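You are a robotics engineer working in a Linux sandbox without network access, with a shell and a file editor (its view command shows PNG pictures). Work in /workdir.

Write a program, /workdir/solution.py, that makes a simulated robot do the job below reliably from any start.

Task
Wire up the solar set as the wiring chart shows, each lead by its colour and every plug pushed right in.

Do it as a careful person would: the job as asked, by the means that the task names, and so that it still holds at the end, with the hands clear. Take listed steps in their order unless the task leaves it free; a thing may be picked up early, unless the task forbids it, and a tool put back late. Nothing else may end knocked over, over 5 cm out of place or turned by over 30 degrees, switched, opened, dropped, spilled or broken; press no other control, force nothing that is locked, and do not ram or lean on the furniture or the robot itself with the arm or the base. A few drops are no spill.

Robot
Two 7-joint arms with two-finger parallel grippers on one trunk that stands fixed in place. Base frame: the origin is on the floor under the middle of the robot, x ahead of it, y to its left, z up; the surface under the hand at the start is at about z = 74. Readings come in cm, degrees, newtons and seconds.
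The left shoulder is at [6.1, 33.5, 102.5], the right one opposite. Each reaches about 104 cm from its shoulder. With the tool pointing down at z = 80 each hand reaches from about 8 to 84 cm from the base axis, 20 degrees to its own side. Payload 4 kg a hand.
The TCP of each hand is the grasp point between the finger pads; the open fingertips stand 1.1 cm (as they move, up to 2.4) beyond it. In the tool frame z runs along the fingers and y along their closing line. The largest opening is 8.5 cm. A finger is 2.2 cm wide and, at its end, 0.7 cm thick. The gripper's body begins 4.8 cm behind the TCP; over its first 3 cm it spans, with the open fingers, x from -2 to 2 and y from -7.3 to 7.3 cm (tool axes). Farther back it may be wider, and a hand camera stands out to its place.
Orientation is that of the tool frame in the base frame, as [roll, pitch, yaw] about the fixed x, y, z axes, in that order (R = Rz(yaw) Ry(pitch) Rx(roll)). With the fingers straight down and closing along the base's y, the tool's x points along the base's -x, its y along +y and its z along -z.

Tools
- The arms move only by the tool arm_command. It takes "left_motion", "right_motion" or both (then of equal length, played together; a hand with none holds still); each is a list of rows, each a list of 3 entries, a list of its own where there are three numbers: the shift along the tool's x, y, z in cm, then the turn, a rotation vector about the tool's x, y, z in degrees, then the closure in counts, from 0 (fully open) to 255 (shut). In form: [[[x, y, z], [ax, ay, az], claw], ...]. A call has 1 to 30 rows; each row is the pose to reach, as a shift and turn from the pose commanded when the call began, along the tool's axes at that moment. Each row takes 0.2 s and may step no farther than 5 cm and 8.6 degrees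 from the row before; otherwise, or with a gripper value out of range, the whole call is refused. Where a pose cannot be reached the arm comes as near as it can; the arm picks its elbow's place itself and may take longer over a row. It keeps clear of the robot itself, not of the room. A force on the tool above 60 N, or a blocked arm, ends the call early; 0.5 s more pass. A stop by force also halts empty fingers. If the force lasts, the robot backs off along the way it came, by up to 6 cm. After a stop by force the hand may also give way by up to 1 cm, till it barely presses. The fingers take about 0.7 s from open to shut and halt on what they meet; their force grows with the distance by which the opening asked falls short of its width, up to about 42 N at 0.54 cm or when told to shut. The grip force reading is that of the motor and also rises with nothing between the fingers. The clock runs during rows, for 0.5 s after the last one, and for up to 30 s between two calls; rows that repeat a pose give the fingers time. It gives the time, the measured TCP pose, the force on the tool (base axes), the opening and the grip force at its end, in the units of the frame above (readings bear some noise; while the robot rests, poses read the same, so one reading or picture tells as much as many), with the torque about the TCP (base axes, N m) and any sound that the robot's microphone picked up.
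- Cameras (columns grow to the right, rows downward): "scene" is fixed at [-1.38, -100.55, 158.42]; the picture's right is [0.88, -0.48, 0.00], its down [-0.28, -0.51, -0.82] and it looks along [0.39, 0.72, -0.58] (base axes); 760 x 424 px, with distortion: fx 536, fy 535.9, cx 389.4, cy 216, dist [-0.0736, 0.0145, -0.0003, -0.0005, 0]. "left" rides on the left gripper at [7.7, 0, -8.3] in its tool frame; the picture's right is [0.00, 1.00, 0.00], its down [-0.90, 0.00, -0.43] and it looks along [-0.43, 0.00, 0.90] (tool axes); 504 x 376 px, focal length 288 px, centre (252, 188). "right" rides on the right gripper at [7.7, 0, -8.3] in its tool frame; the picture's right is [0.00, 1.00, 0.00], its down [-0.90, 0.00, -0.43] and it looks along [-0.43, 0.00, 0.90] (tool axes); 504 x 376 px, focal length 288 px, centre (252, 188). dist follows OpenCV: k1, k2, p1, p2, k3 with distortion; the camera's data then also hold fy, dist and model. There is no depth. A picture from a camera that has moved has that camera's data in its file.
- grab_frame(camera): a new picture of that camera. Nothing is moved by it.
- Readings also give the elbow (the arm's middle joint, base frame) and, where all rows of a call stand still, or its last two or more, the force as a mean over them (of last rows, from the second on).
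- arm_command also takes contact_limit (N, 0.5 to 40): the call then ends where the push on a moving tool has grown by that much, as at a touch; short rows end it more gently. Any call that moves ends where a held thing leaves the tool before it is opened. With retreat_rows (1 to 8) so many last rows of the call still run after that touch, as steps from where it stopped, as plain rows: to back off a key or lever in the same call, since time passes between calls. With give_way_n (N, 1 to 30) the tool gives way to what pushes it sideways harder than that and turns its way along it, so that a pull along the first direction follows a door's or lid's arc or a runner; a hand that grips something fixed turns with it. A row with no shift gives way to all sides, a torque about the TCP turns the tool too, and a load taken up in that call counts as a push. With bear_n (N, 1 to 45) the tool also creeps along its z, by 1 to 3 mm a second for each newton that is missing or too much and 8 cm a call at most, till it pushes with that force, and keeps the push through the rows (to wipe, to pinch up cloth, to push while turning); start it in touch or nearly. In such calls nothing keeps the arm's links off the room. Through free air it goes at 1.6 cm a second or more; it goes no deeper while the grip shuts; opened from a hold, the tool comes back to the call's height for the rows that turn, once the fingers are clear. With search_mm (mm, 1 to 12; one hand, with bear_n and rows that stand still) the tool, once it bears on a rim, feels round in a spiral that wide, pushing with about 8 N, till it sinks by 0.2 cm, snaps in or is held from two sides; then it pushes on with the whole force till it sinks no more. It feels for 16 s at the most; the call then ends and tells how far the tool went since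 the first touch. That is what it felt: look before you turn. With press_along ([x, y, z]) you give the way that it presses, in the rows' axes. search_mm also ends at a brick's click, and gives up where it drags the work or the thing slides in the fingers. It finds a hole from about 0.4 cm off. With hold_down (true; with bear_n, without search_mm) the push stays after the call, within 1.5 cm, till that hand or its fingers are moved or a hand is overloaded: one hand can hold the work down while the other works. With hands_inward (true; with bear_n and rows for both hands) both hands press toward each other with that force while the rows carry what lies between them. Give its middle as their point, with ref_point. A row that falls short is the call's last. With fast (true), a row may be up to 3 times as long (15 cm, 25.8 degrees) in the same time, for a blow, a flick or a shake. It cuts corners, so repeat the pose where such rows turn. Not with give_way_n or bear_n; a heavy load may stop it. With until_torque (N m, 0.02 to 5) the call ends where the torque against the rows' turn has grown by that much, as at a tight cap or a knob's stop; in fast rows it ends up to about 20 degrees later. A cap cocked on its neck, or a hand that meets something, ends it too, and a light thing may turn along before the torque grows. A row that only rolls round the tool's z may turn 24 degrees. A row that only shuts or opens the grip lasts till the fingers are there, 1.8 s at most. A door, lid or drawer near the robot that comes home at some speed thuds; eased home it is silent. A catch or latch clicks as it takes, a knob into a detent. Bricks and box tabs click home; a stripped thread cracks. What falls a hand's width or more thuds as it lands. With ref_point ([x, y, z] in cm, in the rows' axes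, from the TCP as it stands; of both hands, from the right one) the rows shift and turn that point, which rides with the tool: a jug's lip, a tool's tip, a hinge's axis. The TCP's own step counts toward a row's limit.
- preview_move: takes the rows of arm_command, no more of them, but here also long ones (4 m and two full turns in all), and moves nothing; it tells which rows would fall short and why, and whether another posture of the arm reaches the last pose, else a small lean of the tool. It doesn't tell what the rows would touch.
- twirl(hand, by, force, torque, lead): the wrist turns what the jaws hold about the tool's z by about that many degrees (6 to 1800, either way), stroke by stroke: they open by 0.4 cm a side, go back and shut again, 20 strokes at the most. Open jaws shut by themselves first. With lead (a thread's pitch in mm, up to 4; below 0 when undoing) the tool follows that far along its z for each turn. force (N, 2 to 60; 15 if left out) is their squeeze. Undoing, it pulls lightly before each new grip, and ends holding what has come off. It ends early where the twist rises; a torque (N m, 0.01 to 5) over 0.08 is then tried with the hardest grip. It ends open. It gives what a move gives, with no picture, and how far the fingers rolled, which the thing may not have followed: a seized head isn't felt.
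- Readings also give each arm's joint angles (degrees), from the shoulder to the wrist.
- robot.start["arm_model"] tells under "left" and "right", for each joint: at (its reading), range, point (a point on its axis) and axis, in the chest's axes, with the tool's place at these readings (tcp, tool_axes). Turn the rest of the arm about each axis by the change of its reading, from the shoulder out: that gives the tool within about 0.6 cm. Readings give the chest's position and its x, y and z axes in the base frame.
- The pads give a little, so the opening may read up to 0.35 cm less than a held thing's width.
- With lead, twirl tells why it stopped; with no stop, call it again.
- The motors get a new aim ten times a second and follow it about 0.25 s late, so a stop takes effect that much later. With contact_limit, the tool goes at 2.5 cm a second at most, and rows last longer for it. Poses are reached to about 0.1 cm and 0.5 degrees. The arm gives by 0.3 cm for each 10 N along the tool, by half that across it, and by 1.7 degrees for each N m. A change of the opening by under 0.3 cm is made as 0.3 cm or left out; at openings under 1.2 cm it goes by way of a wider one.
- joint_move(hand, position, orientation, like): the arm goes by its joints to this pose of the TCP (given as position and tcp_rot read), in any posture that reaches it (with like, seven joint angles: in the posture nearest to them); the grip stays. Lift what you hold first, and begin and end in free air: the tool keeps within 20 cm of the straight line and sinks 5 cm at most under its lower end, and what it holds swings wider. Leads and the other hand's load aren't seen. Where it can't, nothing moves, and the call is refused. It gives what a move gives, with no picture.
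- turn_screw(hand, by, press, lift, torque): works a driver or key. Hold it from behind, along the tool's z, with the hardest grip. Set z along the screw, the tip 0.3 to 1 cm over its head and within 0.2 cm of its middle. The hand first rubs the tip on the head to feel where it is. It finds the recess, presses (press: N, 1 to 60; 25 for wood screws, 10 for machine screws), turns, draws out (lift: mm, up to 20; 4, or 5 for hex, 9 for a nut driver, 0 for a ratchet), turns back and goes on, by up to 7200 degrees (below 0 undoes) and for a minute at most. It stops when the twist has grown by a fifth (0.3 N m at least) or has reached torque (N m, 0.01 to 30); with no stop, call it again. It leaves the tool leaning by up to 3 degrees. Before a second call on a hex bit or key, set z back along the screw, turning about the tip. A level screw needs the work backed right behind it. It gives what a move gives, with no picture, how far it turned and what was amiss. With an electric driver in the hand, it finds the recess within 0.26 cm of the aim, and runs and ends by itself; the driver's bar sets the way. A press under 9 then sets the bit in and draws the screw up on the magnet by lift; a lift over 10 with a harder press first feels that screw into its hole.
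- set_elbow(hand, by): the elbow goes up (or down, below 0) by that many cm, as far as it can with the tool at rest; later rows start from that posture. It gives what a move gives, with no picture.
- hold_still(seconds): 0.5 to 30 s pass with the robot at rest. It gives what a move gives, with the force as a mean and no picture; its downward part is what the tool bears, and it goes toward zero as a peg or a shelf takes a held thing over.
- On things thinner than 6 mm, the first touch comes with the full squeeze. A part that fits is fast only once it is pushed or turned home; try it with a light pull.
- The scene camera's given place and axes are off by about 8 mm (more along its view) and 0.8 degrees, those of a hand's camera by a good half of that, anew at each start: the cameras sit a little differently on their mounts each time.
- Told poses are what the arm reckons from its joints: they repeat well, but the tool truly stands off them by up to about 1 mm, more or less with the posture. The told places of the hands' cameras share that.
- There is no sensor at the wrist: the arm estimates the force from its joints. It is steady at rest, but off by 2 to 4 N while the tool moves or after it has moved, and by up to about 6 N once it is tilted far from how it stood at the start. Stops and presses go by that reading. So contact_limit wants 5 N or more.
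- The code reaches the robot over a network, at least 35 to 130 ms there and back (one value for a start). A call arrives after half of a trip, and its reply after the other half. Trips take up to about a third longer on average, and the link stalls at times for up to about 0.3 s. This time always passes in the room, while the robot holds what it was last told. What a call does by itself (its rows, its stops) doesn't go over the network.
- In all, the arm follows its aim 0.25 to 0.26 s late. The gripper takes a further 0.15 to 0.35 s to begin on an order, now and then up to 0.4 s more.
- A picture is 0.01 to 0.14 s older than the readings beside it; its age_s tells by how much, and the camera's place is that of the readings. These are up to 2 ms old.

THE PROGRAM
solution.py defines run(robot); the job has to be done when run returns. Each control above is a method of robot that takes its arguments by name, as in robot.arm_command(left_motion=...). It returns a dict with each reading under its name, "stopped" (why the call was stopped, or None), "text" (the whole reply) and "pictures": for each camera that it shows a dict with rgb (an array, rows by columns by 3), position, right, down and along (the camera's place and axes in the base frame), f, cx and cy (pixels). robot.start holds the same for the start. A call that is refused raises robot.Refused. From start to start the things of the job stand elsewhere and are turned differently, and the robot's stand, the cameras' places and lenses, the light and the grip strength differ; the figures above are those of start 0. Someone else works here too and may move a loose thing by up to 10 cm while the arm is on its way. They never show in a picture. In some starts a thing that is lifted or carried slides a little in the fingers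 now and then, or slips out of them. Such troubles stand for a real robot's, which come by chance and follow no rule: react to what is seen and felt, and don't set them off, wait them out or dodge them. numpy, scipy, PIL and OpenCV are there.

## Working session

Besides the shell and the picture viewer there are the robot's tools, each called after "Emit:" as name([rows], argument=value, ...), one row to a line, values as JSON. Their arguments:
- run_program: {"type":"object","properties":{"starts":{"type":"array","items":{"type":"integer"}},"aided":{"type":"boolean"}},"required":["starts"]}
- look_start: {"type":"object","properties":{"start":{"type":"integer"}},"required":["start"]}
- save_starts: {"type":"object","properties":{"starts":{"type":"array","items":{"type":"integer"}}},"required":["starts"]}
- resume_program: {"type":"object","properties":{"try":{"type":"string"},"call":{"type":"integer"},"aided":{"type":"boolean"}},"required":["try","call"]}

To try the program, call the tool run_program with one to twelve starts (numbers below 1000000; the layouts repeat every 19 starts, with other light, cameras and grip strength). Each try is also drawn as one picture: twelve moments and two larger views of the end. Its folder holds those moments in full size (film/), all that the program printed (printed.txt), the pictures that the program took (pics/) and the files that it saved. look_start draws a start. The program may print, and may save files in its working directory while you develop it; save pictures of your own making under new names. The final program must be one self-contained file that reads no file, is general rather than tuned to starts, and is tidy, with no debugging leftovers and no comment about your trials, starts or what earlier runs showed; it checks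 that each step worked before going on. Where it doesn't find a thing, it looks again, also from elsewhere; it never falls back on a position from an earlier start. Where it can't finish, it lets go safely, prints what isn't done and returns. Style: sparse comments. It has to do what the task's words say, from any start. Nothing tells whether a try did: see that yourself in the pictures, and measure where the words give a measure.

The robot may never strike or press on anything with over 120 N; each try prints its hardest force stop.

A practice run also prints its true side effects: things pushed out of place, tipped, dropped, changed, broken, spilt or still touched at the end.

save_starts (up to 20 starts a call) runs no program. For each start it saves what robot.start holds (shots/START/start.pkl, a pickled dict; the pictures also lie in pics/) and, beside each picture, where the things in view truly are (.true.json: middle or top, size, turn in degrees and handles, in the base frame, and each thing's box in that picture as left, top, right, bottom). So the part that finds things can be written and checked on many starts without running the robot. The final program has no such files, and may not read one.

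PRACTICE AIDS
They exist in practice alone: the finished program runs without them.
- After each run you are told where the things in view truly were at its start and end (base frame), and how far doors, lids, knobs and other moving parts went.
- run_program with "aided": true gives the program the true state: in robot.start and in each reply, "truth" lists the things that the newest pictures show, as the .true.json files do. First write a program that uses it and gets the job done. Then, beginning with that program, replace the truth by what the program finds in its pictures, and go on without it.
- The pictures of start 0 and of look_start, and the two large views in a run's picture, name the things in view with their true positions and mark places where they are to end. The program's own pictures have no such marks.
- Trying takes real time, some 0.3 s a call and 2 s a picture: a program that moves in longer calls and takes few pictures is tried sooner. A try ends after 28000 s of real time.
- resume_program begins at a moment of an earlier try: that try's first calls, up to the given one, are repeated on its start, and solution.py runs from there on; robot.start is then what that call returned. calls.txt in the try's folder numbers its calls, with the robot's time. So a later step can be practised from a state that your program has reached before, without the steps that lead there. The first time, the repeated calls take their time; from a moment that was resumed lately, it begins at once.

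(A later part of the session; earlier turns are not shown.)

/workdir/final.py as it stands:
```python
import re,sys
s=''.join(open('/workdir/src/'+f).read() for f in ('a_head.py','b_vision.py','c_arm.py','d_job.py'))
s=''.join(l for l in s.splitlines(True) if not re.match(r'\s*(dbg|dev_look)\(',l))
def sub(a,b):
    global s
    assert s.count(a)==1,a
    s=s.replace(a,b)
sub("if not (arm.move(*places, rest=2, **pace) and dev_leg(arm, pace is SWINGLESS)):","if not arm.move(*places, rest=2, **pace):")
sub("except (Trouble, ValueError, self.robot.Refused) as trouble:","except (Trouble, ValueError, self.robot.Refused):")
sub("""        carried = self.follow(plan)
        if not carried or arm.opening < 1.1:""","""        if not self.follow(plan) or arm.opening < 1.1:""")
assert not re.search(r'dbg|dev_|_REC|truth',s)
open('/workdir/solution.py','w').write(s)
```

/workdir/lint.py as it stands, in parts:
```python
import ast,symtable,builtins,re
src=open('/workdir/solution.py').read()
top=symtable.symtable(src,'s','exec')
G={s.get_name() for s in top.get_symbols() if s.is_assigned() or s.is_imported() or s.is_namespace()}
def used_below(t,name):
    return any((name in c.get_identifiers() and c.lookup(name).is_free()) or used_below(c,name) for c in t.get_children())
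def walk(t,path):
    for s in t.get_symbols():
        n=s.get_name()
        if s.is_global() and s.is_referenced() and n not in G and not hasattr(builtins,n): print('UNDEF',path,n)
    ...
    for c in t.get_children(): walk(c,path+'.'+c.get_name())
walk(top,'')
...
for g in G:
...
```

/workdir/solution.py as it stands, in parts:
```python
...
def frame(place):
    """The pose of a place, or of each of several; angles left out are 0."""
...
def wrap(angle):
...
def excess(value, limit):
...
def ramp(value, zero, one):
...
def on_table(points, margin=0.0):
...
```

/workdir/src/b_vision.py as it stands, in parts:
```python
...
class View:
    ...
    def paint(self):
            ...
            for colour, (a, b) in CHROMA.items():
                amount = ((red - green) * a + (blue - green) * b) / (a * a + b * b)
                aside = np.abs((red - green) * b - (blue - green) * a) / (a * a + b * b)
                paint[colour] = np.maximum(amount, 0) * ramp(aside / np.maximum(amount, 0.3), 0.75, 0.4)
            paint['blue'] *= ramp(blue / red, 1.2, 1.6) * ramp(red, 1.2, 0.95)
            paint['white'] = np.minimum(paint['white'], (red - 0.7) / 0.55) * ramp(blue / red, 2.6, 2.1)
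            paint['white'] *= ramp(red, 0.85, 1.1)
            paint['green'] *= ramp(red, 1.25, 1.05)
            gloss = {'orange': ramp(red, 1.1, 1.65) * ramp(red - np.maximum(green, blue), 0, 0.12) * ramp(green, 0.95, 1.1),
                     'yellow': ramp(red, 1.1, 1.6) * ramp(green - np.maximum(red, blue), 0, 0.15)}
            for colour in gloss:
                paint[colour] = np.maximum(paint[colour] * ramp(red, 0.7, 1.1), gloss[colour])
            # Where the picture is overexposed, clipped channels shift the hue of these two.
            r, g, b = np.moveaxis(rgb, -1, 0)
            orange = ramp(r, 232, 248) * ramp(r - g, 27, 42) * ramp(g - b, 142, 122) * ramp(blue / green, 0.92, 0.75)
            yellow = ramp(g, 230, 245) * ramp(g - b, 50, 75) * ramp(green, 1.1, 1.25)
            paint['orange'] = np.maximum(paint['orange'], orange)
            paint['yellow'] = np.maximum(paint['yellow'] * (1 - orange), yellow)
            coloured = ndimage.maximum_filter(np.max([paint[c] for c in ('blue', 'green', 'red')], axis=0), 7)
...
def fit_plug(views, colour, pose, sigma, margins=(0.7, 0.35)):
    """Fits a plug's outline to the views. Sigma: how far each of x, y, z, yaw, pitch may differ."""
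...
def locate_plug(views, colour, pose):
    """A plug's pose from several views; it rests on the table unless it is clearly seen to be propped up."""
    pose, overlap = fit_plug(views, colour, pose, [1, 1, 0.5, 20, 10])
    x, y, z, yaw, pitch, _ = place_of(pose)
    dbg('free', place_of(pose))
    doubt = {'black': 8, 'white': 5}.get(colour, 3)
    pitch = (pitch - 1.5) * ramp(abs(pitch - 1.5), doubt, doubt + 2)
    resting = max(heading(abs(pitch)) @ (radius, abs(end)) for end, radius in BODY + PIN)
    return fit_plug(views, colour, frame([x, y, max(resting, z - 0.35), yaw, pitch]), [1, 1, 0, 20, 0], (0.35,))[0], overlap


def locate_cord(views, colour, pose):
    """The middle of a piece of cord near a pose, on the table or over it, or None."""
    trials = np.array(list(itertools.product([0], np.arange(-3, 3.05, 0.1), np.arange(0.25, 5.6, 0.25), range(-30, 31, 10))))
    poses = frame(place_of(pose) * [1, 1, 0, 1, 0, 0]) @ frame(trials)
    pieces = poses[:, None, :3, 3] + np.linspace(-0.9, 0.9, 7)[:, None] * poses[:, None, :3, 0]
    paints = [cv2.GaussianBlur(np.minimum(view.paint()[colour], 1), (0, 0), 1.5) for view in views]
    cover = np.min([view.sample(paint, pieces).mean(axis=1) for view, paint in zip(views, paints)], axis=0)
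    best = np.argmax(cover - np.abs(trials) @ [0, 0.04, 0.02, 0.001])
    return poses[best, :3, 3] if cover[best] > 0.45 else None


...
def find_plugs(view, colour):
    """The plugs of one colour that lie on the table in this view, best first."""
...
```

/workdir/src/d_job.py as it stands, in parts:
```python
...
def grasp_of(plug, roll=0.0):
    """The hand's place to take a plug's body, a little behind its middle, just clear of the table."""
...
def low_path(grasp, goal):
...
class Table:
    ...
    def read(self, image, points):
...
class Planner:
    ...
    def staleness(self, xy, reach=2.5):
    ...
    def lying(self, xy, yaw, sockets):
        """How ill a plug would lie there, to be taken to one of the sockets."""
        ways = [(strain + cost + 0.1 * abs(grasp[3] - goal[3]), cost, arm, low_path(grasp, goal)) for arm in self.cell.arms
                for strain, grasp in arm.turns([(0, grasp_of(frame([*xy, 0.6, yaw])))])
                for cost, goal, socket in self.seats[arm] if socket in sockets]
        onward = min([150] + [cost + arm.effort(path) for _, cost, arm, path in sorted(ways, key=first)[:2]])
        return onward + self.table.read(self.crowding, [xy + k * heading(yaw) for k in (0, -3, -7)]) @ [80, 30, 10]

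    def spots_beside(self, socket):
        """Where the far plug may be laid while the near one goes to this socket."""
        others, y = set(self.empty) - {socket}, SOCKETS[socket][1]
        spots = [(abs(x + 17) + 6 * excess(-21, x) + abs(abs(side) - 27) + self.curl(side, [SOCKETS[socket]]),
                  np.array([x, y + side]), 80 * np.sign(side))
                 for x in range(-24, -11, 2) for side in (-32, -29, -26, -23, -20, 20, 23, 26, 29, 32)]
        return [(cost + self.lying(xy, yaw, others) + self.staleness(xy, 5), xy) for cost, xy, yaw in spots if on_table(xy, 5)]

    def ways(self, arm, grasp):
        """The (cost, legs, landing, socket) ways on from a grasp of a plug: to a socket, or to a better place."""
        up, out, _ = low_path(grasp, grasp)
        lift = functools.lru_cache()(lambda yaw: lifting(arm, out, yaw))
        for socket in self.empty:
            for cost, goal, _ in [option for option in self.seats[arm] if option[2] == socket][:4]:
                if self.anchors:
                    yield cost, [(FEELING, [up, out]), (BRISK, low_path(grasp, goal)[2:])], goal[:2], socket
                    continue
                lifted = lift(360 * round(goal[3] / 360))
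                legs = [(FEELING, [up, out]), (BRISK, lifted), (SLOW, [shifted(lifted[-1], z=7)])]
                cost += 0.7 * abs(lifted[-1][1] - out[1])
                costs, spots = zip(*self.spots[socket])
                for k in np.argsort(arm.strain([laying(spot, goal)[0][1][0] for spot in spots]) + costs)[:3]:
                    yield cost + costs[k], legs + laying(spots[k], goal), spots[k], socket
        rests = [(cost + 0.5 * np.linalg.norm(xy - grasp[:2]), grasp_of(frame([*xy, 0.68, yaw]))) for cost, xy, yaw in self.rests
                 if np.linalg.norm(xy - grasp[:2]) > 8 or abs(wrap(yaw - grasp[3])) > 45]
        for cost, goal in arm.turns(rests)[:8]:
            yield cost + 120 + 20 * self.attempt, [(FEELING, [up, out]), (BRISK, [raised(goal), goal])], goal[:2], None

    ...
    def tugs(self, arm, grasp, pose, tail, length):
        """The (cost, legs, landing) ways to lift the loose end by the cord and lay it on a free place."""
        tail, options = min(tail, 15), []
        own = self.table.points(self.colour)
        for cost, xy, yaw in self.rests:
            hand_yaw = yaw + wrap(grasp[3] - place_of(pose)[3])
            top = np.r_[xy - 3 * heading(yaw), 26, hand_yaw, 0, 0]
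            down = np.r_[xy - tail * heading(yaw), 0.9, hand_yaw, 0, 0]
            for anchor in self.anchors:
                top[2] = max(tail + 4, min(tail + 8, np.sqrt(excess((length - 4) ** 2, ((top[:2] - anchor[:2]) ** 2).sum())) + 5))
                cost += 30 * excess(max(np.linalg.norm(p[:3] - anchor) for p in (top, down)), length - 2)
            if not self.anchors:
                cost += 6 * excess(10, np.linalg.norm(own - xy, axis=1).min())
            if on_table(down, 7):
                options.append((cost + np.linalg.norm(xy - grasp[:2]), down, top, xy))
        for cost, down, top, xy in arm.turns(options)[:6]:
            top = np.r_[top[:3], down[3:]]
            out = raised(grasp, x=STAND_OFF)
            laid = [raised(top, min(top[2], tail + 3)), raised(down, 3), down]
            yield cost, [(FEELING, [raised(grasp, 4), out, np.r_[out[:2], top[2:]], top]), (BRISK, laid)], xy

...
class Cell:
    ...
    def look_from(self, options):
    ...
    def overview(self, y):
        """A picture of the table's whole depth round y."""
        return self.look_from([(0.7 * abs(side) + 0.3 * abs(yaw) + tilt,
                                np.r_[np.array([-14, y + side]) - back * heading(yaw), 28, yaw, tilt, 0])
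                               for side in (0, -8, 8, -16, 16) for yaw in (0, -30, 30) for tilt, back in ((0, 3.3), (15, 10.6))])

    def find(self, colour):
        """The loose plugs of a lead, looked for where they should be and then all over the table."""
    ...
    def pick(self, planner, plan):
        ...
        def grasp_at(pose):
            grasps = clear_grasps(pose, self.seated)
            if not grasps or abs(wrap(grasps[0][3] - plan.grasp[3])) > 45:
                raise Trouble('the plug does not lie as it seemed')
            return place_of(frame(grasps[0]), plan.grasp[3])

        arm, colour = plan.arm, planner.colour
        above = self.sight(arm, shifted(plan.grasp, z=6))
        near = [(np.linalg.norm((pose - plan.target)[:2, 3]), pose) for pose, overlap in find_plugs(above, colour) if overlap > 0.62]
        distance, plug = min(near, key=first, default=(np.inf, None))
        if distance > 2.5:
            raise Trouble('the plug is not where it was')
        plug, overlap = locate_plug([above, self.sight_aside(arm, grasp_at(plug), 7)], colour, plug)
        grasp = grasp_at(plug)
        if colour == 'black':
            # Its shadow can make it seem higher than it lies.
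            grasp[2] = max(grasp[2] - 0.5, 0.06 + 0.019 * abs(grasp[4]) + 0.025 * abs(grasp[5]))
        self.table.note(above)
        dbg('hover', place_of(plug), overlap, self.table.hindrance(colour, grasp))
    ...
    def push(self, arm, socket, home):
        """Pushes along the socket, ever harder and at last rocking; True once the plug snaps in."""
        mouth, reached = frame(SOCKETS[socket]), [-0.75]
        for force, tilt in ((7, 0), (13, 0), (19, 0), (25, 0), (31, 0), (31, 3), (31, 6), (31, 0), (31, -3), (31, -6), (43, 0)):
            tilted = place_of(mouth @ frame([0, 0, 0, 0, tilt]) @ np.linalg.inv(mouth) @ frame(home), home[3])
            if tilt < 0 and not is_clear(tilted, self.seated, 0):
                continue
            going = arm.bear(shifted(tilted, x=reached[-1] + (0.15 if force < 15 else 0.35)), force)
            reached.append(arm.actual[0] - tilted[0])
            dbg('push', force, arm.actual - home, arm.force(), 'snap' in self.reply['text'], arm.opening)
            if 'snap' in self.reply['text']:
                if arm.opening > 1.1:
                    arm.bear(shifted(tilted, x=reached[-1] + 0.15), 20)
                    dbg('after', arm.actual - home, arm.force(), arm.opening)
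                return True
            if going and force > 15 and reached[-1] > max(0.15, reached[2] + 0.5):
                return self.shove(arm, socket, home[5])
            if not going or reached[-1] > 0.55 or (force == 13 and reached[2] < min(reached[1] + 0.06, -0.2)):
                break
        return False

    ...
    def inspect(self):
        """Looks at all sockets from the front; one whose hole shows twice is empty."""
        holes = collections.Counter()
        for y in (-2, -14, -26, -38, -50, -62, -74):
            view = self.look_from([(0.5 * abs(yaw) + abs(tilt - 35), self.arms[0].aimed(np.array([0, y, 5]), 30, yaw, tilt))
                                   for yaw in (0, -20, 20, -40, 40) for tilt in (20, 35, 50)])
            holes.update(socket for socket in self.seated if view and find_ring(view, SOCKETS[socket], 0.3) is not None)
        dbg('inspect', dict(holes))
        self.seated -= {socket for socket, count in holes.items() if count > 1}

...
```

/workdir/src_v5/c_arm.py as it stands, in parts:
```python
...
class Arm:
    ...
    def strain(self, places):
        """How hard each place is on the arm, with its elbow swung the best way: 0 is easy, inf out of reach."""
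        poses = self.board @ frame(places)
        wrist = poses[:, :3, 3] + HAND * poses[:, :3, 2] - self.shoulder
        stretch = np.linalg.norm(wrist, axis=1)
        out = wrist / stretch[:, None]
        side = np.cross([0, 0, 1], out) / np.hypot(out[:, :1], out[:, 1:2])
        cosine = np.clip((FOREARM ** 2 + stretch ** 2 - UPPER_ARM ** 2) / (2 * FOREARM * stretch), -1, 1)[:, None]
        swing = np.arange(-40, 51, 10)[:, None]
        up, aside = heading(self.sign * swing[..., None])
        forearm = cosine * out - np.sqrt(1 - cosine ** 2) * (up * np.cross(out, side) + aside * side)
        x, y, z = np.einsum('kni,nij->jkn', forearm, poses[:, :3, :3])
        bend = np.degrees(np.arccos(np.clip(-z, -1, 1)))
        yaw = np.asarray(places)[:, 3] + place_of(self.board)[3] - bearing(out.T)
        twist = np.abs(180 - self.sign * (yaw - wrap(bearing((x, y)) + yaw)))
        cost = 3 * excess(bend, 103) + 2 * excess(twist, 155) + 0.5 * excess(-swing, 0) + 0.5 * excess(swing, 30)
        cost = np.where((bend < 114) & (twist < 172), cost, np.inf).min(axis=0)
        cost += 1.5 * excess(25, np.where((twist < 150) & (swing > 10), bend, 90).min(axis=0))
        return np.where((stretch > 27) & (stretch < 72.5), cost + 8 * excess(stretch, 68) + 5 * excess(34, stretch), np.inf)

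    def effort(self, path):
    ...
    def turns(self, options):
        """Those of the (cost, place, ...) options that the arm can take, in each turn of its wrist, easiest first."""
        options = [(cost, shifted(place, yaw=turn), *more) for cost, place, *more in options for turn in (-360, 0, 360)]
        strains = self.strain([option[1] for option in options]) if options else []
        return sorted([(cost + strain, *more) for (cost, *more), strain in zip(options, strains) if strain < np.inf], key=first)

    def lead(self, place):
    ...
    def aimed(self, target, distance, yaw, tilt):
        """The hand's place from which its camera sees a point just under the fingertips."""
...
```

```bash
cd /workdir && python3 - <<'E'
def sub(f,a,b):
    p='src/'+f; s=open(p).read(); assert s.count(a)==1,a; open(p,'w').write(s.replace(a,b))
sub('b_vision.py',"""            gloss = {'orange': ramp(red, 1.1, 1.65) * ramp(red - np.maximum(green, blue), 0, 0.12) * ramp(green, 0.95, 1.1),
                     'yellow': ramp(red, 1.1, 1.6) * ramp(green - np.maximum(red, blue), 0, 0.15)}
""","""            gloss = {'orange': ramp(red, 1.1, 1.65) * ramp(red - np.maximum(green, blue), 0, 0.12),
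                     'yellow': ramp(red, 1.1, 1.6) * ramp(green - np.maximum(red, blue), 0, 0.15)}
            gloss['orange'] *= ramp(green, 0.95, 1.1)
""")
sub('b_vision.py',"""    return fit_plug(views, colour, frame([x, y, max(resting, z - 0.35), yaw, pitch]), [1, 1, 0, 20, 0], (0.35,))[0], overlap
""","""    pose = frame([x, y, max(resting, z - 0.35), yaw, pitch])
    return fit_plug(views, colour, pose, [1, 1, 0, 20, 0], (0.35,))[0], overlap
""")
sub('b_vision.py',"""    trials = np.array(list(itertools.product([0], np.arange(-3, 3.05, 0.1), np.arange(0.25, 5.6, 0.25), range(-30, 31, 10))))
""","""    sides, heights = np.arange(-3, 3.05, 0.1), np.arange(0.25, 5.6, 0.25)
    trials = np.array(list(itertools.product([0], sides, heights, range(-30, 31, 10))))
""")
sub('c_arm.py',"""        return np.where((stretch > 27) & (stretch < 72.5), cost + 8 * excess(stretch, 68) + 5 * excess(34, stretch), np.inf)
""","""        cost += 8 * excess(stretch, 68) + 5 * excess(34, stretch)
        return np.where((stretch > 27) & (stretch < 72.5), cost, np.inf)
""")
sub('c_arm.py',"""        return sorted([(cost + strain, *more) for (cost, *more), strain in zip(options, strains) if strain < np.inf], key=first)
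""","""        options = [(cost + strain, *more) for (cost, *more), strain in zip(options, strains) if strain < np.inf]
        return sorted(options, key=first)
""")
sub('d_job.py',"""        ways = [(strain + cost + 0.1 * abs(grasp[3] - goal[3]), cost, arm, low_path(grasp, goal)) for arm in self.cell.arms
                for strain, grasp in arm.turns([(0, grasp_of(frame([*xy, 0.6, yaw])))])
""","""        ways = [(strain + cost + 0.1 * abs(grasp[3] - goal[3]), cost, arm, low_path(grasp, goal))
                for arm in self.cell.arms for strain, grasp in arm.turns([(0, grasp_of(frame([*xy, 0.6, yaw])))])
""")
sub('d_job.py',"""        return [(cost + self.lying(xy, yaw, others) + self.staleness(xy, 5), xy) for cost, xy, yaw in spots if on_table(xy, 5)]
""","""        return [(cost + self.lying(xy, yaw, others) + self.staleness(xy, 5), xy)
                for cost, xy, yaw in spots if on_table(xy, 5)]
""")
sub('d_job.py',"""        rests = [(cost + 0.5 * np.linalg.norm(xy - grasp[:2]), grasp_of(frame([*xy, 0.68, yaw]))) for cost, xy, yaw in self.rests
                 if np.linalg.norm(xy - grasp[:2]) > 8 or abs(wrap(yaw - grasp[3])) > 45]
""","""        rests = [(cost + 0.5 * np.linalg.norm(xy - grasp[:2]), grasp_of(frame([*xy, 0.68, yaw])))
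                 for cost, xy, yaw in self.rests if np.linalg.norm(xy - grasp[:2]) > 8 or abs(wrap(yaw - grasp[3])) > 45]
""")
sub('d_job.py',"""                top[2] = max(tail + 4, min(tail + 8, np.sqrt(excess((length - 4) ** 2, ((top[:2] - anchor[:2]) ** 2).sum())) + 5))
""","""                slack = np.sqrt(excess((length - 4) ** 2, ((top[:2] - anchor[:2]) ** 2).sum()))
                top[2] = max(tail + 4, min(tail + 8, slack + 5))
""")
sub('d_job.py',"""                               for side in (0, -8, 8, -16, 16) for yaw in (0, -30, 30) for tilt, back in ((0, 3.3), (15, 10.6))])
""","""                               for side in (0, -8, 8, -16, 16) for yaw in (0, -30, 30)
                               for tilt, back in ((0, 3.3), (15, 10.6))])
""")
sub('d_job.py',"""        near = [(np.linalg.norm((pose - plan.target)[:2, 3]), pose) for pose, overlap in find_plugs(above, colour) if overlap > 0.62]
""","""        near = [(np.linalg.norm((pose - plan.target)[:2, 3]), pose)
                for pose, overlap in find_plugs(above, colour) if overlap > 0.62]
""")
sub('d_job.py',"""        for force, tilt in ((7, 0), (13, 0), (19, 0), (25, 0), (31, 0), (31, 3), (31, 6), (31, 0), (31, -3), (31, -6), (43, 0)):
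""","""        rocking = [(31, tilt) for tilt in (0, 3, 6, 0, -3, -6)]
        for force, tilt in [(7, 0), (13, 0), (19, 0), (25, 0), *rocking, (43, 0)]:
""")
sub('d_job.py',"""            view = self.look_from([(0.5 * abs(yaw) + abs(tilt - 35), self.arms[0].aimed(np.array([0, y, 5]), 30, yaw, tilt))
""","""            target = np.array([0, y, 5])
            view = self.look_from([(0.5 * abs(yaw) + abs(tilt - 35), self.arms[0].aimed(target, 30, yaw, tilt))
""")
E
python3 final.py && python3 -m py_compile solution.py && python3 lint.py | grep -v '^unused'; awk 'length>122{print FNR": "length": "$0}' solution.py; cat t_dry.py; python3 -c "
for s in range(300,340): print(s,s%19,end='; ')"
```

```text
never used run
global unused run
import pickle,sys,time
DRY=1
exec(open('solution.py').read())
class R:
    Refused=KeyError
def show(P): return [len(P),round(P[0].cost),P[0].arm.side[0],P[0].grasp[[0,1,3]].round().astype(int),P[0].landing.round().astype(int),P[0].path[-1][[0,1,3,5]].round().astype(int),P[0].socket] if P else ['NONE']
for k in map(int,sys.argv[1:]):
    r=R(); r.start=pickle.load(open(f'shots/{k}/start.pkl','rb'))
    Arm.move=lambda *a,**k: False
    c=Cell(r); views=[View(a,r.start['pictures'][a.side]) for a in c.arms]; c.find_board()
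    for v in views: v.update()
    for col in CHART:
        pl=max([find_plugs(v,col) for v in views],key=lambda p:sum(o for _,o in p[:2]))[:2]
        t=time.time(); Q=Planner(c,col,0,set()); t1=time.time(); P=Q.by_plug(pl); t2=time.time()
        try: T=Q.by_cord(pl)
        except Trouble: T=[]
        dbg(k,col[:3],t1-t,t2-t1,time.time()-t2,*show(P),'|',*show(T))
300 15; 301 16; 302 17; 303 18; 304 0; 305 1; 306 2; 307 3; 308 4; 309 5; 310 6; 311 7; 312 8; 313 9; 314 10; 315 11; 316 12; 317 13; 318 14; 319 15; 320 16; 321 17; 322 18; 323 0; 324 1; 325 2; 326 3; 327 4; 328 5; 329 6; 330 7; 331 8; 332 9; 333 10; 334 11; 335 12; 336 13; 337 14; 338 15; 339 16; 
```

```bash
cd /workdir && cp -r src src_v6 && cp solution.py final_v6.py
```

```text
(no output)
```

Emit:
run_program(starts=[300,301,302,303,304,305,306,307,308,309,310,311], aided=false)

```text
start 300: the program ran to its end; ended at 1235 s after 741 calls; force stops 0; side effects: none; picture: runs/032_start300/film.png
truly, at the start (base frame, cm): yellow lead middle [65.3, 22.4, 74.3]; yellow plug middle [62.2, 35.0, 74.6], turned 10.0 degrees; yellow plug middle [66.4, 35.3, 74.6], turned 178.0 degrees; red lead middle [54.8, -7.0, 74.3]; red plug middle [54.7, 5.9, 74.6], turned 171.0 degrees; red plug middle [58.8, 5.3, 74.6], turned 171.0 degrees; black lead middle [66.6, -32.9, 74.3]; black plug middle [64.1, -20.2, 74.6], turned 162.0 degrees; black plug middle [68.3, -20.0, 74.6], turned 22.0 degrees; white lead middle [55.0, -17.2, 74.6]; white plug middle [47.2, -6.2, 74.6], turned -148.0 degrees; white plug middle [51.4, -5.4, 74.7], turned -136.0 degrees; blue lead middle [54.0, 20.7, 74.3]; blue plug middle [51.9, 33.5, 74.6], turned 175.0 degrees; blue plug middle [56.0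, 33.5, 74.6], turned 94.0 degrees; orange lead middle [68.5, -6.6, 74.2]
truly, at the end (base frame, cm): yellow lead middle [59.4, 26.4, 76.6]; yellow plug middle [70.6, 15.8, 79.0], turned -94.0 degrees; yellow plug middle [70.6, 36.0, 79.0], turned 90.0 degrees; red lead middle [60.0, 16.5, 76.9]; red plug middle [70.6, 24.5, 79.0], turned 89.0 degrees; red plug middle [70.6, 12.0, 79.0], turned 90.0 degrees; black lead middle [58.7, 2.7, 76.4]; black plug middle [70.6, 8.2, 79.0], turned 91.0 degrees; black plug middle [70.6, -5.8, 79.0], turned 87.0 degrees; white lead middle [59.1, -7.7, 78.2]; white plug middle [70.6, 1.0, 79.0], turned -90.0 degrees; white plug middle [70.6, -12.8, 79.0], turned -90.0 degrees; blue lead middle [58.2, -21.9, 76.6]; blue plug middle [70.6, -19.8, 79.0], turned 90.0 degrees; blue plug middle [70.6, -26.5, 79.0], turned 94.0 degrees; orange lead middle [60.1, -20.5, 76.4]
All leads are wired.

start 301: the program ran to its end; ended at 1258 s after 768 calls; force stops 0; side effects: none; picture: runs/032_start301/film.png
truly, at the start (base frame, cm): yellow lead middle [44.6, 13.7, 74.4]; yellow plug middle [41.4, 26.3, 74.6], turned -179.0 degrees; yellow plug middle [46.5, 26.5, 74.6], turned -179.0 degrees; red lead middle [45.5, -13.9, 74.4]; red plug middle [44.7, -0.9, 74.6], turned -9.0 degrees; red plug middle [48.8, -1.8, 74.6], turned -7.0 degrees; black lead middle [50.6, -37.9, 74.4]; black plug middle [52.7, -25.5, 74.6], turned -35.0 degrees; black plug middle [57.5, -26.4, 74.6], turned -56.0 degrees; white lead middle [37.2, -10.5, 74.3]; white plug middle [36.4, 2.4, 74.6], turned 161.0 degrees; white plug middle [40.6, 2.0, 74.6], turned 7.0 degrees; blue lead middle [41.6, 22.3, 74.2]; blue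 plug middle [42.0, 36.0, 74.6], turned 158.0 degrees; blue plug middle [45.9, 33.7, 74.6], turned 173.0 degrees; orange lead middle [52.9, -4.7, 74.3]
truly, at the end (base frame, cm): yellow lead middle [53.8, 22.7, 76.8]; yellow plug middle [60.6, 36.0, 79.0], turned 89.0 degrees; yellow plug middle [60.6, 15.8, 79.0], turned 90.0 degrees; red lead middle [50.6, 16.8, 76.6]; red plug middle [60.6, 24.5, 79.0], turned -87.0 degrees; red plug middle [60.6, 12.0, 79.0], turned 90.0 degrees; black lead middle [49.1, 1.2, 77.8]; black plug middle [60.6, 8.2, 79.0], turned -89.0 degrees; black plug middle [60.6, -5.8, 79.0], turned -90.0 degrees; white lead middle [48.9, -5.6, 77.3]; white plug middle [60.6, -12.8, 79.0], turned 90.0 degrees; white plug middle [60.6, 1.0, 79.0], turned 90.0 degrees; blue lead middle [48.4, -23.0, 76.9]; blue plug middle [60.5, -19.8, 79.1], turned 113.0 degrees; blue plug middle [60.6, -26.5, 79.0], turned -90.0 degrees; orange lead middle [49.8, -21.1, 77.2]
All leads are wired.

start 302: the program ran to its end; ended at 1100 s after 680 calls; force stops 0; side effects: none; picture: runs/032_start302/film.png
truly, at the start (base frame, cm): yellow lead middle [63.4, 15.6, 74.2]; yellow plug middle [58.8, 27.2, 74.6], turned 25.0 degrees; yellow plug middle [62.8, 28.8, 74.6], turned -163.0 degrees; red lead middle [53.9, -14.8, 74.3]; red plug middle [50.3, -2.3, 74.6], turned 171.0 degrees; red plug middle [54.5, -1.8, 74.6], turned 168.0 degrees; black lead middle [59.0, -38.4, 74.3]; black plug middle [57.7, -25.4, 74.6], turned 169.0 degrees; black plug middle [62.5, -25.9, 74.6], turned 4.0 degrees; white lead middle [45.1, -8.5, 74.3]; white plug middle [42.9, 4.4, 74.7], turned -143.0 degrees; white plug middle [48.3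, 4.3, 74.6], turned 2.0 degrees; blue lead middle [46.1, 11.7, 74.3]; blue plug middle [47.6, 24.5, 74.6], turned 157.0 degrees; blue plug middle [51.7, 23.4, 74.6], turned 37.0 degrees; orange lead middle [61.0, -15.3, 74.3]
truly, at the end (base frame, cm): yellow lead middle [54.3, 21.0, 77.1]; yellow plug middle [65.6, 10.8, 79.0], turned -89.0 degrees; yellow plug middle [65.6, 31.0, 79.0], turned 92.0 degrees; red lead middle [53.8, 12.4, 77.3]; red plug middle [65.6, 7.0, 79.0], turned -90.0 degrees; red plug middle [65.6, 19.5, 79.0], turned -66.0 degrees; black lead middle [53.7, -1.9, 77.3]; black plug middle [65.6, 3.2, 79.0], turned 87.0 degrees; black plug middle [65.6, -10.8, 79.0], turned 88.0 degrees; white lead middle [53.4, -11.1, 76.9]; white plug middle [65.6, -17.8, 79.0], turned -89.0 degrees; white plug middle [65.6, -4.0, 79.0], turned -90.0 degrees; blue lead middle [53.2, -27.6, 77.7]; blue plug middle [65.6, -24.8, 79.0], turned -90.0 degrees; blue plug middle [65.6, -31.5, 79.0], turned 91.0 degrees; orange lead middle [55.3, -25.3, 77.2]
All leads are wired.

start 303: the program ran to its end; ended at 1072 s after 662 calls; force stops 0; side effects: none; picture: runs/032_start303/film.png
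truly, at the start (base frame, cm): yellow lead middle [59.3, 11.8, 74.2]; yellow plug middle [58.1, 22.3, 74.6], turned 142.0 degrees; yellow plug middle [61.9, 24.1, 74.6], turned -160.0 degrees; red lead middle [52.8, -17.9, 74.3]; red plug middle [50.8, -5.1, 74.6], turned 172.0 degrees; red plug middle [55.0, -5.1, 74.6], turned 167.0 degrees; black lead middle [58.3, -41.4, 74.3]; black plug middle [58.5, -28.4, 74.6], turned 156.0 degrees; black plug middle [62.6, -29.1, 74.6], turned 3.0 degrees; white lead middle [40.5, -12.3, 74.2]; white plug middle [43.2, 0.4, 74.6], turned -20.0 degrees; white plug middle [47.1, -1.1, 74.6], turned -20.0 degrees; blue lead middle [54.7, 20.7, 74.3]; blue plug middle [58.1, 31.9, 74.6], turned 172.0 degrees; blue plug middle [62.3, 31.5, 74.6], turned 9.0 degrees; orange lead middle [63.1, -10.5, 74.2]
truly, at the end (base frame, cm): yellow lead middle [57.2, 20.9, 77.7]; yellow plug middle [65.6, 10.8, 79.0], turned -134.0 degrees; yellow plug middle [65.6, 31.0, 79.0], turned 90.0 degrees; red lead middle [53.3, 13.2, 76.6]; red plug middle [65.6, 19.5, 79.0], turned -87.0 degrees; red plug middle [65.6, 7.0, 79.0], turned 92.0 degrees; black lead middle [53.4, -4.1, 76.7]; black plug middle [65.6, 3.2, 79.0], turned -90.0 degrees; white lead middle [55.3, -7.3, 77.4]; white plug middle [65.6, -4.0, 79.0], turned 90.0 degrees; blue lead middle [54.2, -28.2, 76.3]; blue plug middle [65.6, -31.5, 79.0], turned -88.0 degrees; blue plug middle [65.6, -24.8, 79.0], turned 180.0 degrees; orange lead middle [58.2, -27.1, 76.5]; orange plug middle [65.6, -39.5, 79.0], turned 90.0 degrees; green lead middle [62.4, -31.9, 76.7]
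All leads are wired.

start 304: the program ran to its end; ended at 1331 s after 757 calls; force stops 0; side effects: none; picture: runs/032_start304/film.png
truly, at the start (base frame, cm): yellow lead middle [55.1, 7.5, 74.3]; yellow plug middle [53.9, 17.8, 74.6], turned 19.0 degrees; yellow plug middle [58.0, 18.8, 74.6], turned -170.0 degrees; red lead middle [53.1, -15.4, 74.5]; red plug middle [45.4, -4.7, 74.6], turned 27.0 degrees; red plug middle [49.4, -3.3, 74.6], turned 14.0 degrees; black lead middle [57.6, -46.8, 74.5]; black plug middle [54.7, -33.7, 74.6], turned -170.0 degrees; black plug middle [59.2, -34.6, 74.6], turned -172.0 degrees; white lead middle [43.1, -8.6, 74.2]; white plug middle [36.7, 2.4, 74.6], turned -164.0 degrees; white plug middle [40.5, 4.2, 74.6], turned 35.0 degrees; blue lead middle [47.0, 14.5, 74.3]; blue plug middle [46.0, 27.5, 74.6], turned 168.0 degrees; blue plug middle [50.1, 27.1, 74.6], turned 98.0 degrees; orange lead middle [54.3, -13.3, 74.3]
truly, at the end (base frame, cm): yellow lead middle [50.3, 22.8, 77.0]; yellow plug middle [60.6, 10.8, 79.0], turned -89.0 degrees; yellow plug middle [60.6, 31.0, 79.0], turned 90.0 degrees; red lead middle [48.7, 13.1, 76.1]; red plug middle [60.6, 19.5, 79.0], turned 87.0 degrees; red plug middle [60.6, 7.0, 79.0], turned -91.0 degrees; black lead middle [48.4, -4.5, 76.6]; black plug middle [60.6, 3.2, 79.0], turned -89.0 degrees; black plug middle [60.6, -10.8, 79.0], turned 87.0 degrees; white lead middle [48.7, -8.7, 77.1]; white plug middle [60.6, -4.0, 79.0], turned -96.0 degrees; white plug middle [60.6, -17.8, 79.0], turned 90.0 degrees; blue lead middle [48.8, -25.1, 77.2]; blue plug middle [60.6, -24.8, 79.0], turned 91.0 degrees; blue plug middle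 [60.6, -31.5, 79.0], turned 90.0 degrees; orange lead middle [53.3, -27.1, 76.6]
All leads are wired.

start 305: the program ran to its end; ended at 1236 s after 717 calls; force stops 0; side effects: none; picture: runs/032_start305/film.png
truly, at the start (base frame, cm): yellow lead middle [63.8, 17.5, 74.3]; yellow plug middle [62.4, 30.4, 74.6], turned 3.0 degrees; yellow plug middle [66.6, 30.1, 74.6], turned 167.0 degrees; red lead middle [57.1, -10.7, 74.2]; red plug middle [54.8, 2.0, 74.6], turned 93.0 degrees; red plug middle [59.0, 2.1, 74.6], turned 76.0 degrees; black lead middle [64.6, -38.4, 74.3]; black plug middle [62.5, -25.9, 74.6], turned -58.0 degrees; black plug middle [67.1, -25.3, 74.6], turned 11.0 degrees; white lead middle [50.4, -10.6, 74.3]; white plug middle [47.4, 2.1, 74.6], turned 160.0 degrees; white plug middle [51.6, 2.4, 74.6], turned 30.0 degrees; blue lead middle [53.5, 9.8, 74.3]; blue plug middle [49.6, 20.1, 74.6], turned 151.0 degrees; blue plug middle [53.4, 18.4, 74.6], turned -2.0 degrees; orange lead middle [63.1, -23.8, 74.3]
truly, at the end (base frame, cm): yellow lead middle [59.5, 21.6, 76.9]; yellow plug middle [70.6, 10.8, 79.0], turned 79.0 degrees; yellow plug middle [70.6, 31.0, 79.0], turned 90.0 degrees; red lead middle [58.7, 13.2, 77.6]; red plug middle [70.6, 7.0, 79.0], turned -92.0 degrees; red plug middle [70.6, 19.5, 79.0], turned 90.0 degrees; black lead middle [58.2, -4.3, 78.2]; black plug middle [70.6, -10.8, 79.0], turned -90.0 degrees; black plug middle [70.6, 3.2, 79.0], turned -89.0 degrees; white lead middle [59.4, -9.7, 77.2]; white plug middle [70.6, -17.8, 79.0], turned 102.0 degrees; white plug middle [70.6, -4.0, 79.0], turned -141.0 degrees; blue lead middle [63.7, -22.5, 77.4];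 blue plug middle [70.6, -31.5, 79.0], turned -90.0 degrees; blue plug middle [70.6, -24.8, 79.0], turned 99.0 degrees; orange lead middle [61.2, -26.2, 77.2]
All leads are wired.

start 306: the program ran to its end; ended at 1223 s after 731 calls; force stops 0; side effects: none; picture: runs/032_start306/film.png
truly, at the start (base frame, cm): yellow lead middle [58.0, 1.3, 74.3]; yellow plug middle [56.5, 14.1, 74.6], turned 5.0 degrees; yellow plug middle [60.7, 13.9, 74.6], turned 167.0 degrees; red lead middle [51.3, -24.6, 74.5]; red plug middle [49.6, -12.4, 74.6], turned 173.0 degrees; red plug middle [53.8, -12.4, 74.6], turned 172.0 degrees; black lead middle [62.3, -49.6, 74.3]; black plug middle [58.6, -37.2, 74.6], turned 159.0 degrees; black plug middle [62.7, -36.7, 74.6], turned 37.0 degrees; white lead middle [40.1, -11.3, 74.3]; white plug middle [41.3, 1.6, 74.6], turned -12.0 degrees; white plug middle [44.5, 0.8, 74.6], turned -25.0 degrees; blue lead middle [46.6, 8.4, 74.3]; blue plug middle [48.0, 21.3, 74.6], turned 158.0 degrees; blue plug middle [52.0, 20.2, 74.6], turned 7.0 degrees; orange lead middle [55.0, -13.7, 74.3]
truly, at the end (base frame, cm): yellow lead middle [54.5, 16.5, 76.8]; yellow plug middle [65.6, 5.8, 79.0], turned -75.0 degrees; yellow plug middle [65.6, 26.0, 79.0], turned 90.0 degrees; red lead middle [56.1, 7.3, 79.5]; red plug middle [65.6, 2.0, 79.0], turned 94.0 degrees; red plug middle [65.6, 14.5, 79.0], turned 90.0 degrees; black lead middle [54.0, -8.8, 77.6]; black plug middle [65.6, -1.8, 79.0], turned -90.0 degrees; black plug middle [65.6, -15.8, 79.0], turned 90.0 degrees; white lead middle [53.9, -16.1, 76.1]; white plug middle [65.6, -9.0, 79.0], turned -87.0 degrees; white plug middle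 [65.6, -22.8, 79.0], turned 89.0 degrees; blue lead middle [53.3, -34.7, 77.6]; blue plug middle [65.6, -29.8, 79.0], turned -90.0 degrees; blue plug middle [65.6, -36.5, 79.0], turned -90.0 degrees; orange lead middle [57.0, -32.1, 77.0]
All leads are wired.

start 307: the program ran to its end; ended at 1195 s after 693 calls; force stops 0; side effects: none; picture: runs/032_start307/film.png
truly, at the start (base frame, cm): yellow lead middle [70.8, -26.9, 74.3]; yellow plug middle [80.1, -18.0, 74.6], turned -51.0 degrees; yellow plug middle [82.5, -21.5, 74.6], turned 117.0 degrees; red lead middle [44.7, -46.6, 74.7]; red plug middle [49.3, -35.5, 74.6], turned -28.0 degrees; red plug middle [52.9, -37.7, 74.6], turned 147.0 degrees; black lead middle [33.2, -68.9, 74.3]; black plug middle [40.6, -58.3, 74.6], turned 113.0 degrees; black plug middle [43.6, -61.2, 74.6], turned -20.0 degrees; white lead middle [49.1, -36.3, 74.3]; white plug middle [50.9, -23.4, 74.6], turned 130.0 degrees; white plug middle [54.9, -24.6, 74.6], turned 0.0 degrees; blue lead middle [59.6, -26.3, 74.2]; blue plug middle [66.0, -14.8, 74.6], turned 130.0 degrees; blue plug middle [68.9, -17.9, 74.6], turned -12.0 degrees; orange lead middle [48.6, -50.5, 74.2]
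truly, at the end (base frame, cm): yellow lead middle [71.3, -19.4, 76.5]; yellow plug middle [86.0, -20.9, 79.0], turned 45.0 degrees; yellow plug middle [71.7, -35.2, 79.0], turned 53.0 degrees; red lead middle [63.8, -26.8, 77.8]; red plug middle [69.0, -37.9, 79.0], turned -135.0 degrees; red plug middle [77.8, -29.0, 79.0], turned 37.0 degrees; black lead middle [53.6, -36.3, 76.4]; black plug middle [66.3, -40.6, 79.0], turned 46.0 degrees; black plug middle [56.4, -50.5, 79.0], turned -144.0 degrees; white lead middle [49.8, -40.8, 77.5]; white plug middle [61.2, -45.6, 79.0], turned -135.0 degrees; white plug middle [51.5, -55.4, 79.0], turned 45.0 degrees; blue lead middle [39.7, -54.0, 76.6]; blue plug middle [46.5, -60.3, 79.0], turned -141.0 degrees; blue plug middle [41.8, -65.1, 79.0], turned 45.0 degrees; orange lead middle [38.9, -53.6, 76.1]
All leads are wired.

start 308: the program ran to its end; ended at 1121 s after 658 calls; force stops 0; side effects: none; picture: runs/032_start308/film.png
truly, at the start (base frame, cm): yellow lead middle [62.8, 19.2, 74.3]; yellow plug middle [62.3, 32.1, 74.6], turned -2.0 degrees; yellow plug middle [66.5, 31.6, 74.6], turned 166.0 degrees; red lead middle [63.8, -18.7, 74.3]; red plug middle [56.3, -8.1, 74.6], turned -168.0 degrees; red plug middle [60.1, -6.3, 74.6], turned -168.0 degrees; black lead middle [67.0, -37.8, 74.3]; black plug middle [63.9, -26.0, 74.6], turned -169.0 degrees; black plug middle [67.8, -24.6, 74.6], turned -34.0 degrees; white lead middle [47.7, -7.7, 74.3]; white plug middle [48.2, 5.2, 74.6], turned 160.0 degrees; white plug middle [52.3, 4.4, 74.6], turned 10.0 degrees; blue lead middle [50.2, 15.9, 74.2]; blue plug middle [50.7, 28.6, 74.6], turned 166.0 degrees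; blue plug middle [54.8, 27.7, 74.6], turned 5.0 degrees; orange lead middle [68.4, -11.3, 74.7]
truly, at the end (base frame, cm): yellow lead middle [59.4, 21.4, 76.7]; yellow plug middle [70.6, 10.7, 79.0], turned -88.0 degrees; yellow plug middle [70.6, 31.0, 79.0], turned 90.0 degrees; red lead middle [63.1, 13.5, 78.4]; red plug middle [70.6, 19.5, 79.0], turned 90.0 degrees; red plug middle [70.6, 7.0, 79.0], turned 89.0 degrees; black lead middle [58.9, -1.1, 77.5]; black plug middle [70.6, 3.2, 79.0], turned 91.0 degrees; black plug middle [70.6, -10.8, 79.0], turned 90.0 degrees; white lead middle [63.2, -8.8, 77.5]; white plug middle [70.6, -17.8, 79.0], turned 89.0 degrees; white plug middle [70.6, -4.0, 79.0], turned 90.0 degrees; blue lead middle [58.4, -27.6, 76.5]; blue plug middle [70.6, -24.8, 79.0], turned 95.0 degrees; blue plug middle [70.6, -31.5, 79.0], turned 91.0 degrees; orange lead middle [59.8, -26.2, 76.6]
All leads are wired.

start 309: the program ran to its end; ended at 1105 s after 666 calls; force stops 0; side effects: none; picture: runs/032_start309/film.png
truly, at the start (base frame, cm): yellow lead middle [67.2, 20.6, 74.2]; yellow plug middle [63.6, 32.8, 74.6], turned 16.0 degrees; yellow plug middle [67.7, 33.7, 74.6], turned -171.0 degrees; red lead middle [47.3, -16.0, 74.2]; red plug middle [45.2, -3.3, 74.6], turned 171.0 degrees; red plug middle [49.4, -3.3, 74.6], turned 1.0 degrees; black lead middle [67.6, -32.8, 74.2]; black plug middle [64.1, -20.6, 74.6], turned -176.0 degrees; black plug middle [68.2, -19.7, 74.6], turned -172.0 degrees; white lead middle [51.6, -3.6, 74.4]; white plug middle [50.4, 9.3, 74.6], turned -177.0 degrees; white plug middle [53.5, 9.1, 74.6], turned 176.0 degrees; blue lead middle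 [52.9, 16.5, 74.2]; blue plug middle [45.9, 27.6, 74.6], turned 174.0 degrees; blue plug middle [50.1, 27.4, 74.6], turned 15.0 degrees; orange lead middle [66.6, -8.6, 74.2]
truly, at the end (base frame, cm): yellow lead middle [59.9, 26.4, 76.9]; yellow plug middle [70.6, 15.8, 79.0], turned -85.0 degrees; yellow plug middle [70.6, 36.0, 79.0], turned 90.0 degrees; red lead middle [59.9, 16.9, 76.8]; red plug middle [70.6, 24.5, 79.0], turned 94.0 degrees; red plug middle [70.6, 12.0, 79.0], turned 90.0 degrees; black lead middle [59.0, 4.1, 77.4]; black plug middle [70.6, 8.2, 79.0], turned 90.0 degrees; black plug middle [70.6, -5.8, 79.0], turned 90.0 degrees; white lead middle [58.8, -3.9, 77.1]; white plug middle [70.6, 1.0, 79.0], turned 90.0 degrees; white plug middle [70.6, -12.8, 79.0], turned 90.0 degrees; blue lead middle [58.4, -24.2, 76.4]; blue plug middle [70.6, -19.8, 79.0], turned 88.0 degrees; blue plug middle [70.6, -26.5, 79.0], turned 98.0 degrees; orange lead middle [60.1, -20.5, 77.0]
All leads are wired.

start 310: the program ran to its end; ended at 1132 s after 665 calls; force stops 0; side effects: none; picture: runs/032_start310/film.png
truly, at the start (base frame, cm): yellow lead middle [62.2, 24.0, 74.3]; yellow plug middle [62.9, 36.9, 74.6], turned -6.0 degrees; yellow plug middle [67.0, 36.0, 74.6], turned 158.0 degrees; red lead middle [61.3, -0.8, 74.3]; red plug middle [54.7, 10.4, 74.6], turned -174.0 degrees; red plug middle [58.6, 11.9, 74.6], turned -173.0 degrees; black lead middle [62.6, -30.1, 74.4]; black plug middle [63.6, -17.3, 74.6], turned -18.0 degrees; black plug middle [68.5, -18.3, 74.6], turned -38.0 degrees; white lead middle [46.1, 2.3, 74.3]; white plug middle [45.3, 15.2, 74.6], turned 150.0 degrees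; white plug middle [49.5, 14.8, 74.6], turned 20.0 degrees; blue lead middle [45.8, 23.4, 74.2]; blue plug middle [51.3, 35.1, 74.6], turned -34.0 degrees; blue plug middle [54.7, 32.7, 74.6], turned -34.0 degrees; orange lead middle [65.5, -7.1, 74.6]
truly, at the end (base frame, cm): yellow lead middle [62.9, 35.0, 77.7]; yellow plug middle [70.6, 46.0, 79.0], turned 90.0 degrees; yellow plug middle [70.6, 25.8, 79.0], turned -90.0 degrees; red lead middle [59.6, 28.0, 76.2]; red plug middle [70.6, 34.5, 79.0], turned -75.0 degrees; red plug middle [70.6, 22.0, 79.0], turned 91.0 degrees; black lead middle [58.6, 9.9, 76.8]; black plug middle [70.6, 18.2, 79.0], turned -90.0 degrees; black plug middle [70.6, 4.2, 79.0], turned -91.0 degrees; white lead middle [58.3, 4.0, 76.6]; white plug middle [70.6, 11.0, 79.0], turned -89.0 degrees; white plug middle [70.6, -2.8, 79.0], turned -134.0 degrees; blue lead middle [60.9, -15.1, 79.7]; blue plug middle [70.6, -16.5, 79.0], turned -90.0 degrees; blue plug middle [70.6, -9.8, 79.0], turned -100.0 degrees; orange lead middle [62.7, -12.1, 77.1]
All leads are wired.

start 311: the program ran to its end; ended at 1435 s after 883 calls; force stops 1, the hardest at 72 N; side effects: none; picture: runs/032_start311/film.png
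truly, at the start (base frame, cm): yellow lead middle [56.4, 13.4, 74.3]; yellow plug middle [52.1, 25.7, 74.6], turned 16.0 degrees; yellow plug middle [56.2, 26.4, 74.6], turned -179.0 degrees; red lead middle [48.7, -5.9, 74.3]; red plug middle [50.8, 6.4, 74.6], turned 145.0 degrees; red plug middle [53.8, 6.3, 74.6], turned -7.0 degrees; black lead middle [57.5, -39.5, 74.3]; black plug middle [57.1, -26.5, 74.6], turned 158.0 degrees; black plug middle [61.2, -27.2, 74.6], turned 173.0 degrees; white lead middle [40.6, -0.5, 74.4]; white plug middle [40.3, 12.0, 74.6], turned -30.0 degrees; white plug middle [44.7, 11.6, 74.6], turned 163.0 degrees; blue lead middle [60.8, 26.5, 74.3]; blue plug middle [54.9, 38.0, 74.6], turned -169.0 degrees; blue plug middle [58.8, 39.3, 74.6], turned 111.0 degrees; orange lead middle [52.9, -12.3, 74.3]
truly, at the end (base frame, cm): yellow lead middle [54.5, 26.2, 77.1]; yellow plug middle [65.6, 15.8, 79.0], turned -93.0 degrees; yellow plug middle [65.6, 36.0, 79.0], turned 90.0 degrees; red lead middle [55.0, 14.7, 78.0]; red plug middle [65.6, 12.0, 79.0], turned -90.0 degrees; red plug middle [65.6, 24.5, 79.0], turned 103.0 degrees; black lead middle [54.6, 0.8, 76.0]; black plug middle [65.6, 8.2, 79.0], turned -90.0 degrees; black plug middle [65.6, -5.8, 79.0], turned 90.0 degrees; white lead middle [54.0, -7.7, 77.6]; white plug middle [65.6, 1.0, 79.0], turned -89.0 degrees; white plug middle [65.6, -12.8, 79.0], turned 88.0 degrees; blue lead middle [53.6, -21.6, 77.3]; blue plug middle [65.6, -26.5, 79.0], turned -90.0 degrees; blue plug middle [65.6, -19.8, 79.0], turned -90.0 degrees; orange lead middle [57.4, -23.1, 78.2]
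All leads are wired.
```

```bash
cd /workdir && cmp solution.py final_v6.py && ls runs/032_start311 runs/032_start311/film && ls runs/032_start311/pics | wc -l && ls runs/032_start311/pics | tail -8 && head -c 1200 runs/032_start311/calls.txt && echo && grep -n -i -E 'stop|force' runs/032_start311/calls.txt | cut -c1-260 | head -20
```

```text
runs/032_start311:
calls.txt
film
film.png
pics
printed.txt
solution.py

runs/032_start311/film:
00_0s.png
01_36s.png
02_91s.png
03_133s.png
04_219s.png
05_309s.png
06_481s.png
07_682s.png
08_843s.png
09_997s.png
10_1229s.png
11_1435s.png
206
931_left.json
931_left.png
934_left.json
934_left.png
937_left.json
937_left.png
942_right.json
942_right.png
1 0.4 s preview_move
2 3.1 s arm_command
3 3.1 s preview_move
4 5.9 s arm_command
5 5.9 s grab_frame
6 6.0 s preview_move
7 8.2 s arm_command
8 8.2 s grab_frame
9 8.2 s preview_move
10 10.7 s arm_command
11 10.7 s grab_frame
12 10.8 s preview_move
13 13.8 s arm_command
14 13.8 s grab_frame
15 13.9 s preview_move
16 16.4 s arm_command
17 16.4 s grab_frame
18 16.5 s preview_move
19 19.0 s arm_command
20 19.0 s grab_frame
21 19.1 s preview_move
22 21.4 s arm_command
23 21.5 s grab_frame
24 22.1 s preview_move
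25 24.7 s arm_command
26 24.7 s grab_frame
27 25.5 s preview_move
28 29.7 s arm_command
29 29.7 s preview_move
30 29.8 s preview_move
31 31.3 s arm_command
32 31.4 s grab_frame
33 31.8 s preview_move
34 33.5 s arm_command
35 33.6 s grab_frame
36 35.6 s arm_command
37 37.8 s arm_command
38 38.9 s arm_command
39 43.8 s arm_command
40 49.9 s arm_command
41 53.6 s arm_command
42 56.9 s arm_command
43 62.5 s arm_command
44 64.8 s arm_command
45 66.0 s arm_command
46 67.1 s arm_command
47 68.3 s arm_command
48 69.4 s arm_command
49 70.3 s arm_command
50 71.5 s arm_command
51 73.0 s arm_command
52 75.8 s arm_command
53 83.8 s joint_move
54 83.8 s preview_move
55 86.6 s arm_command
56 86
```

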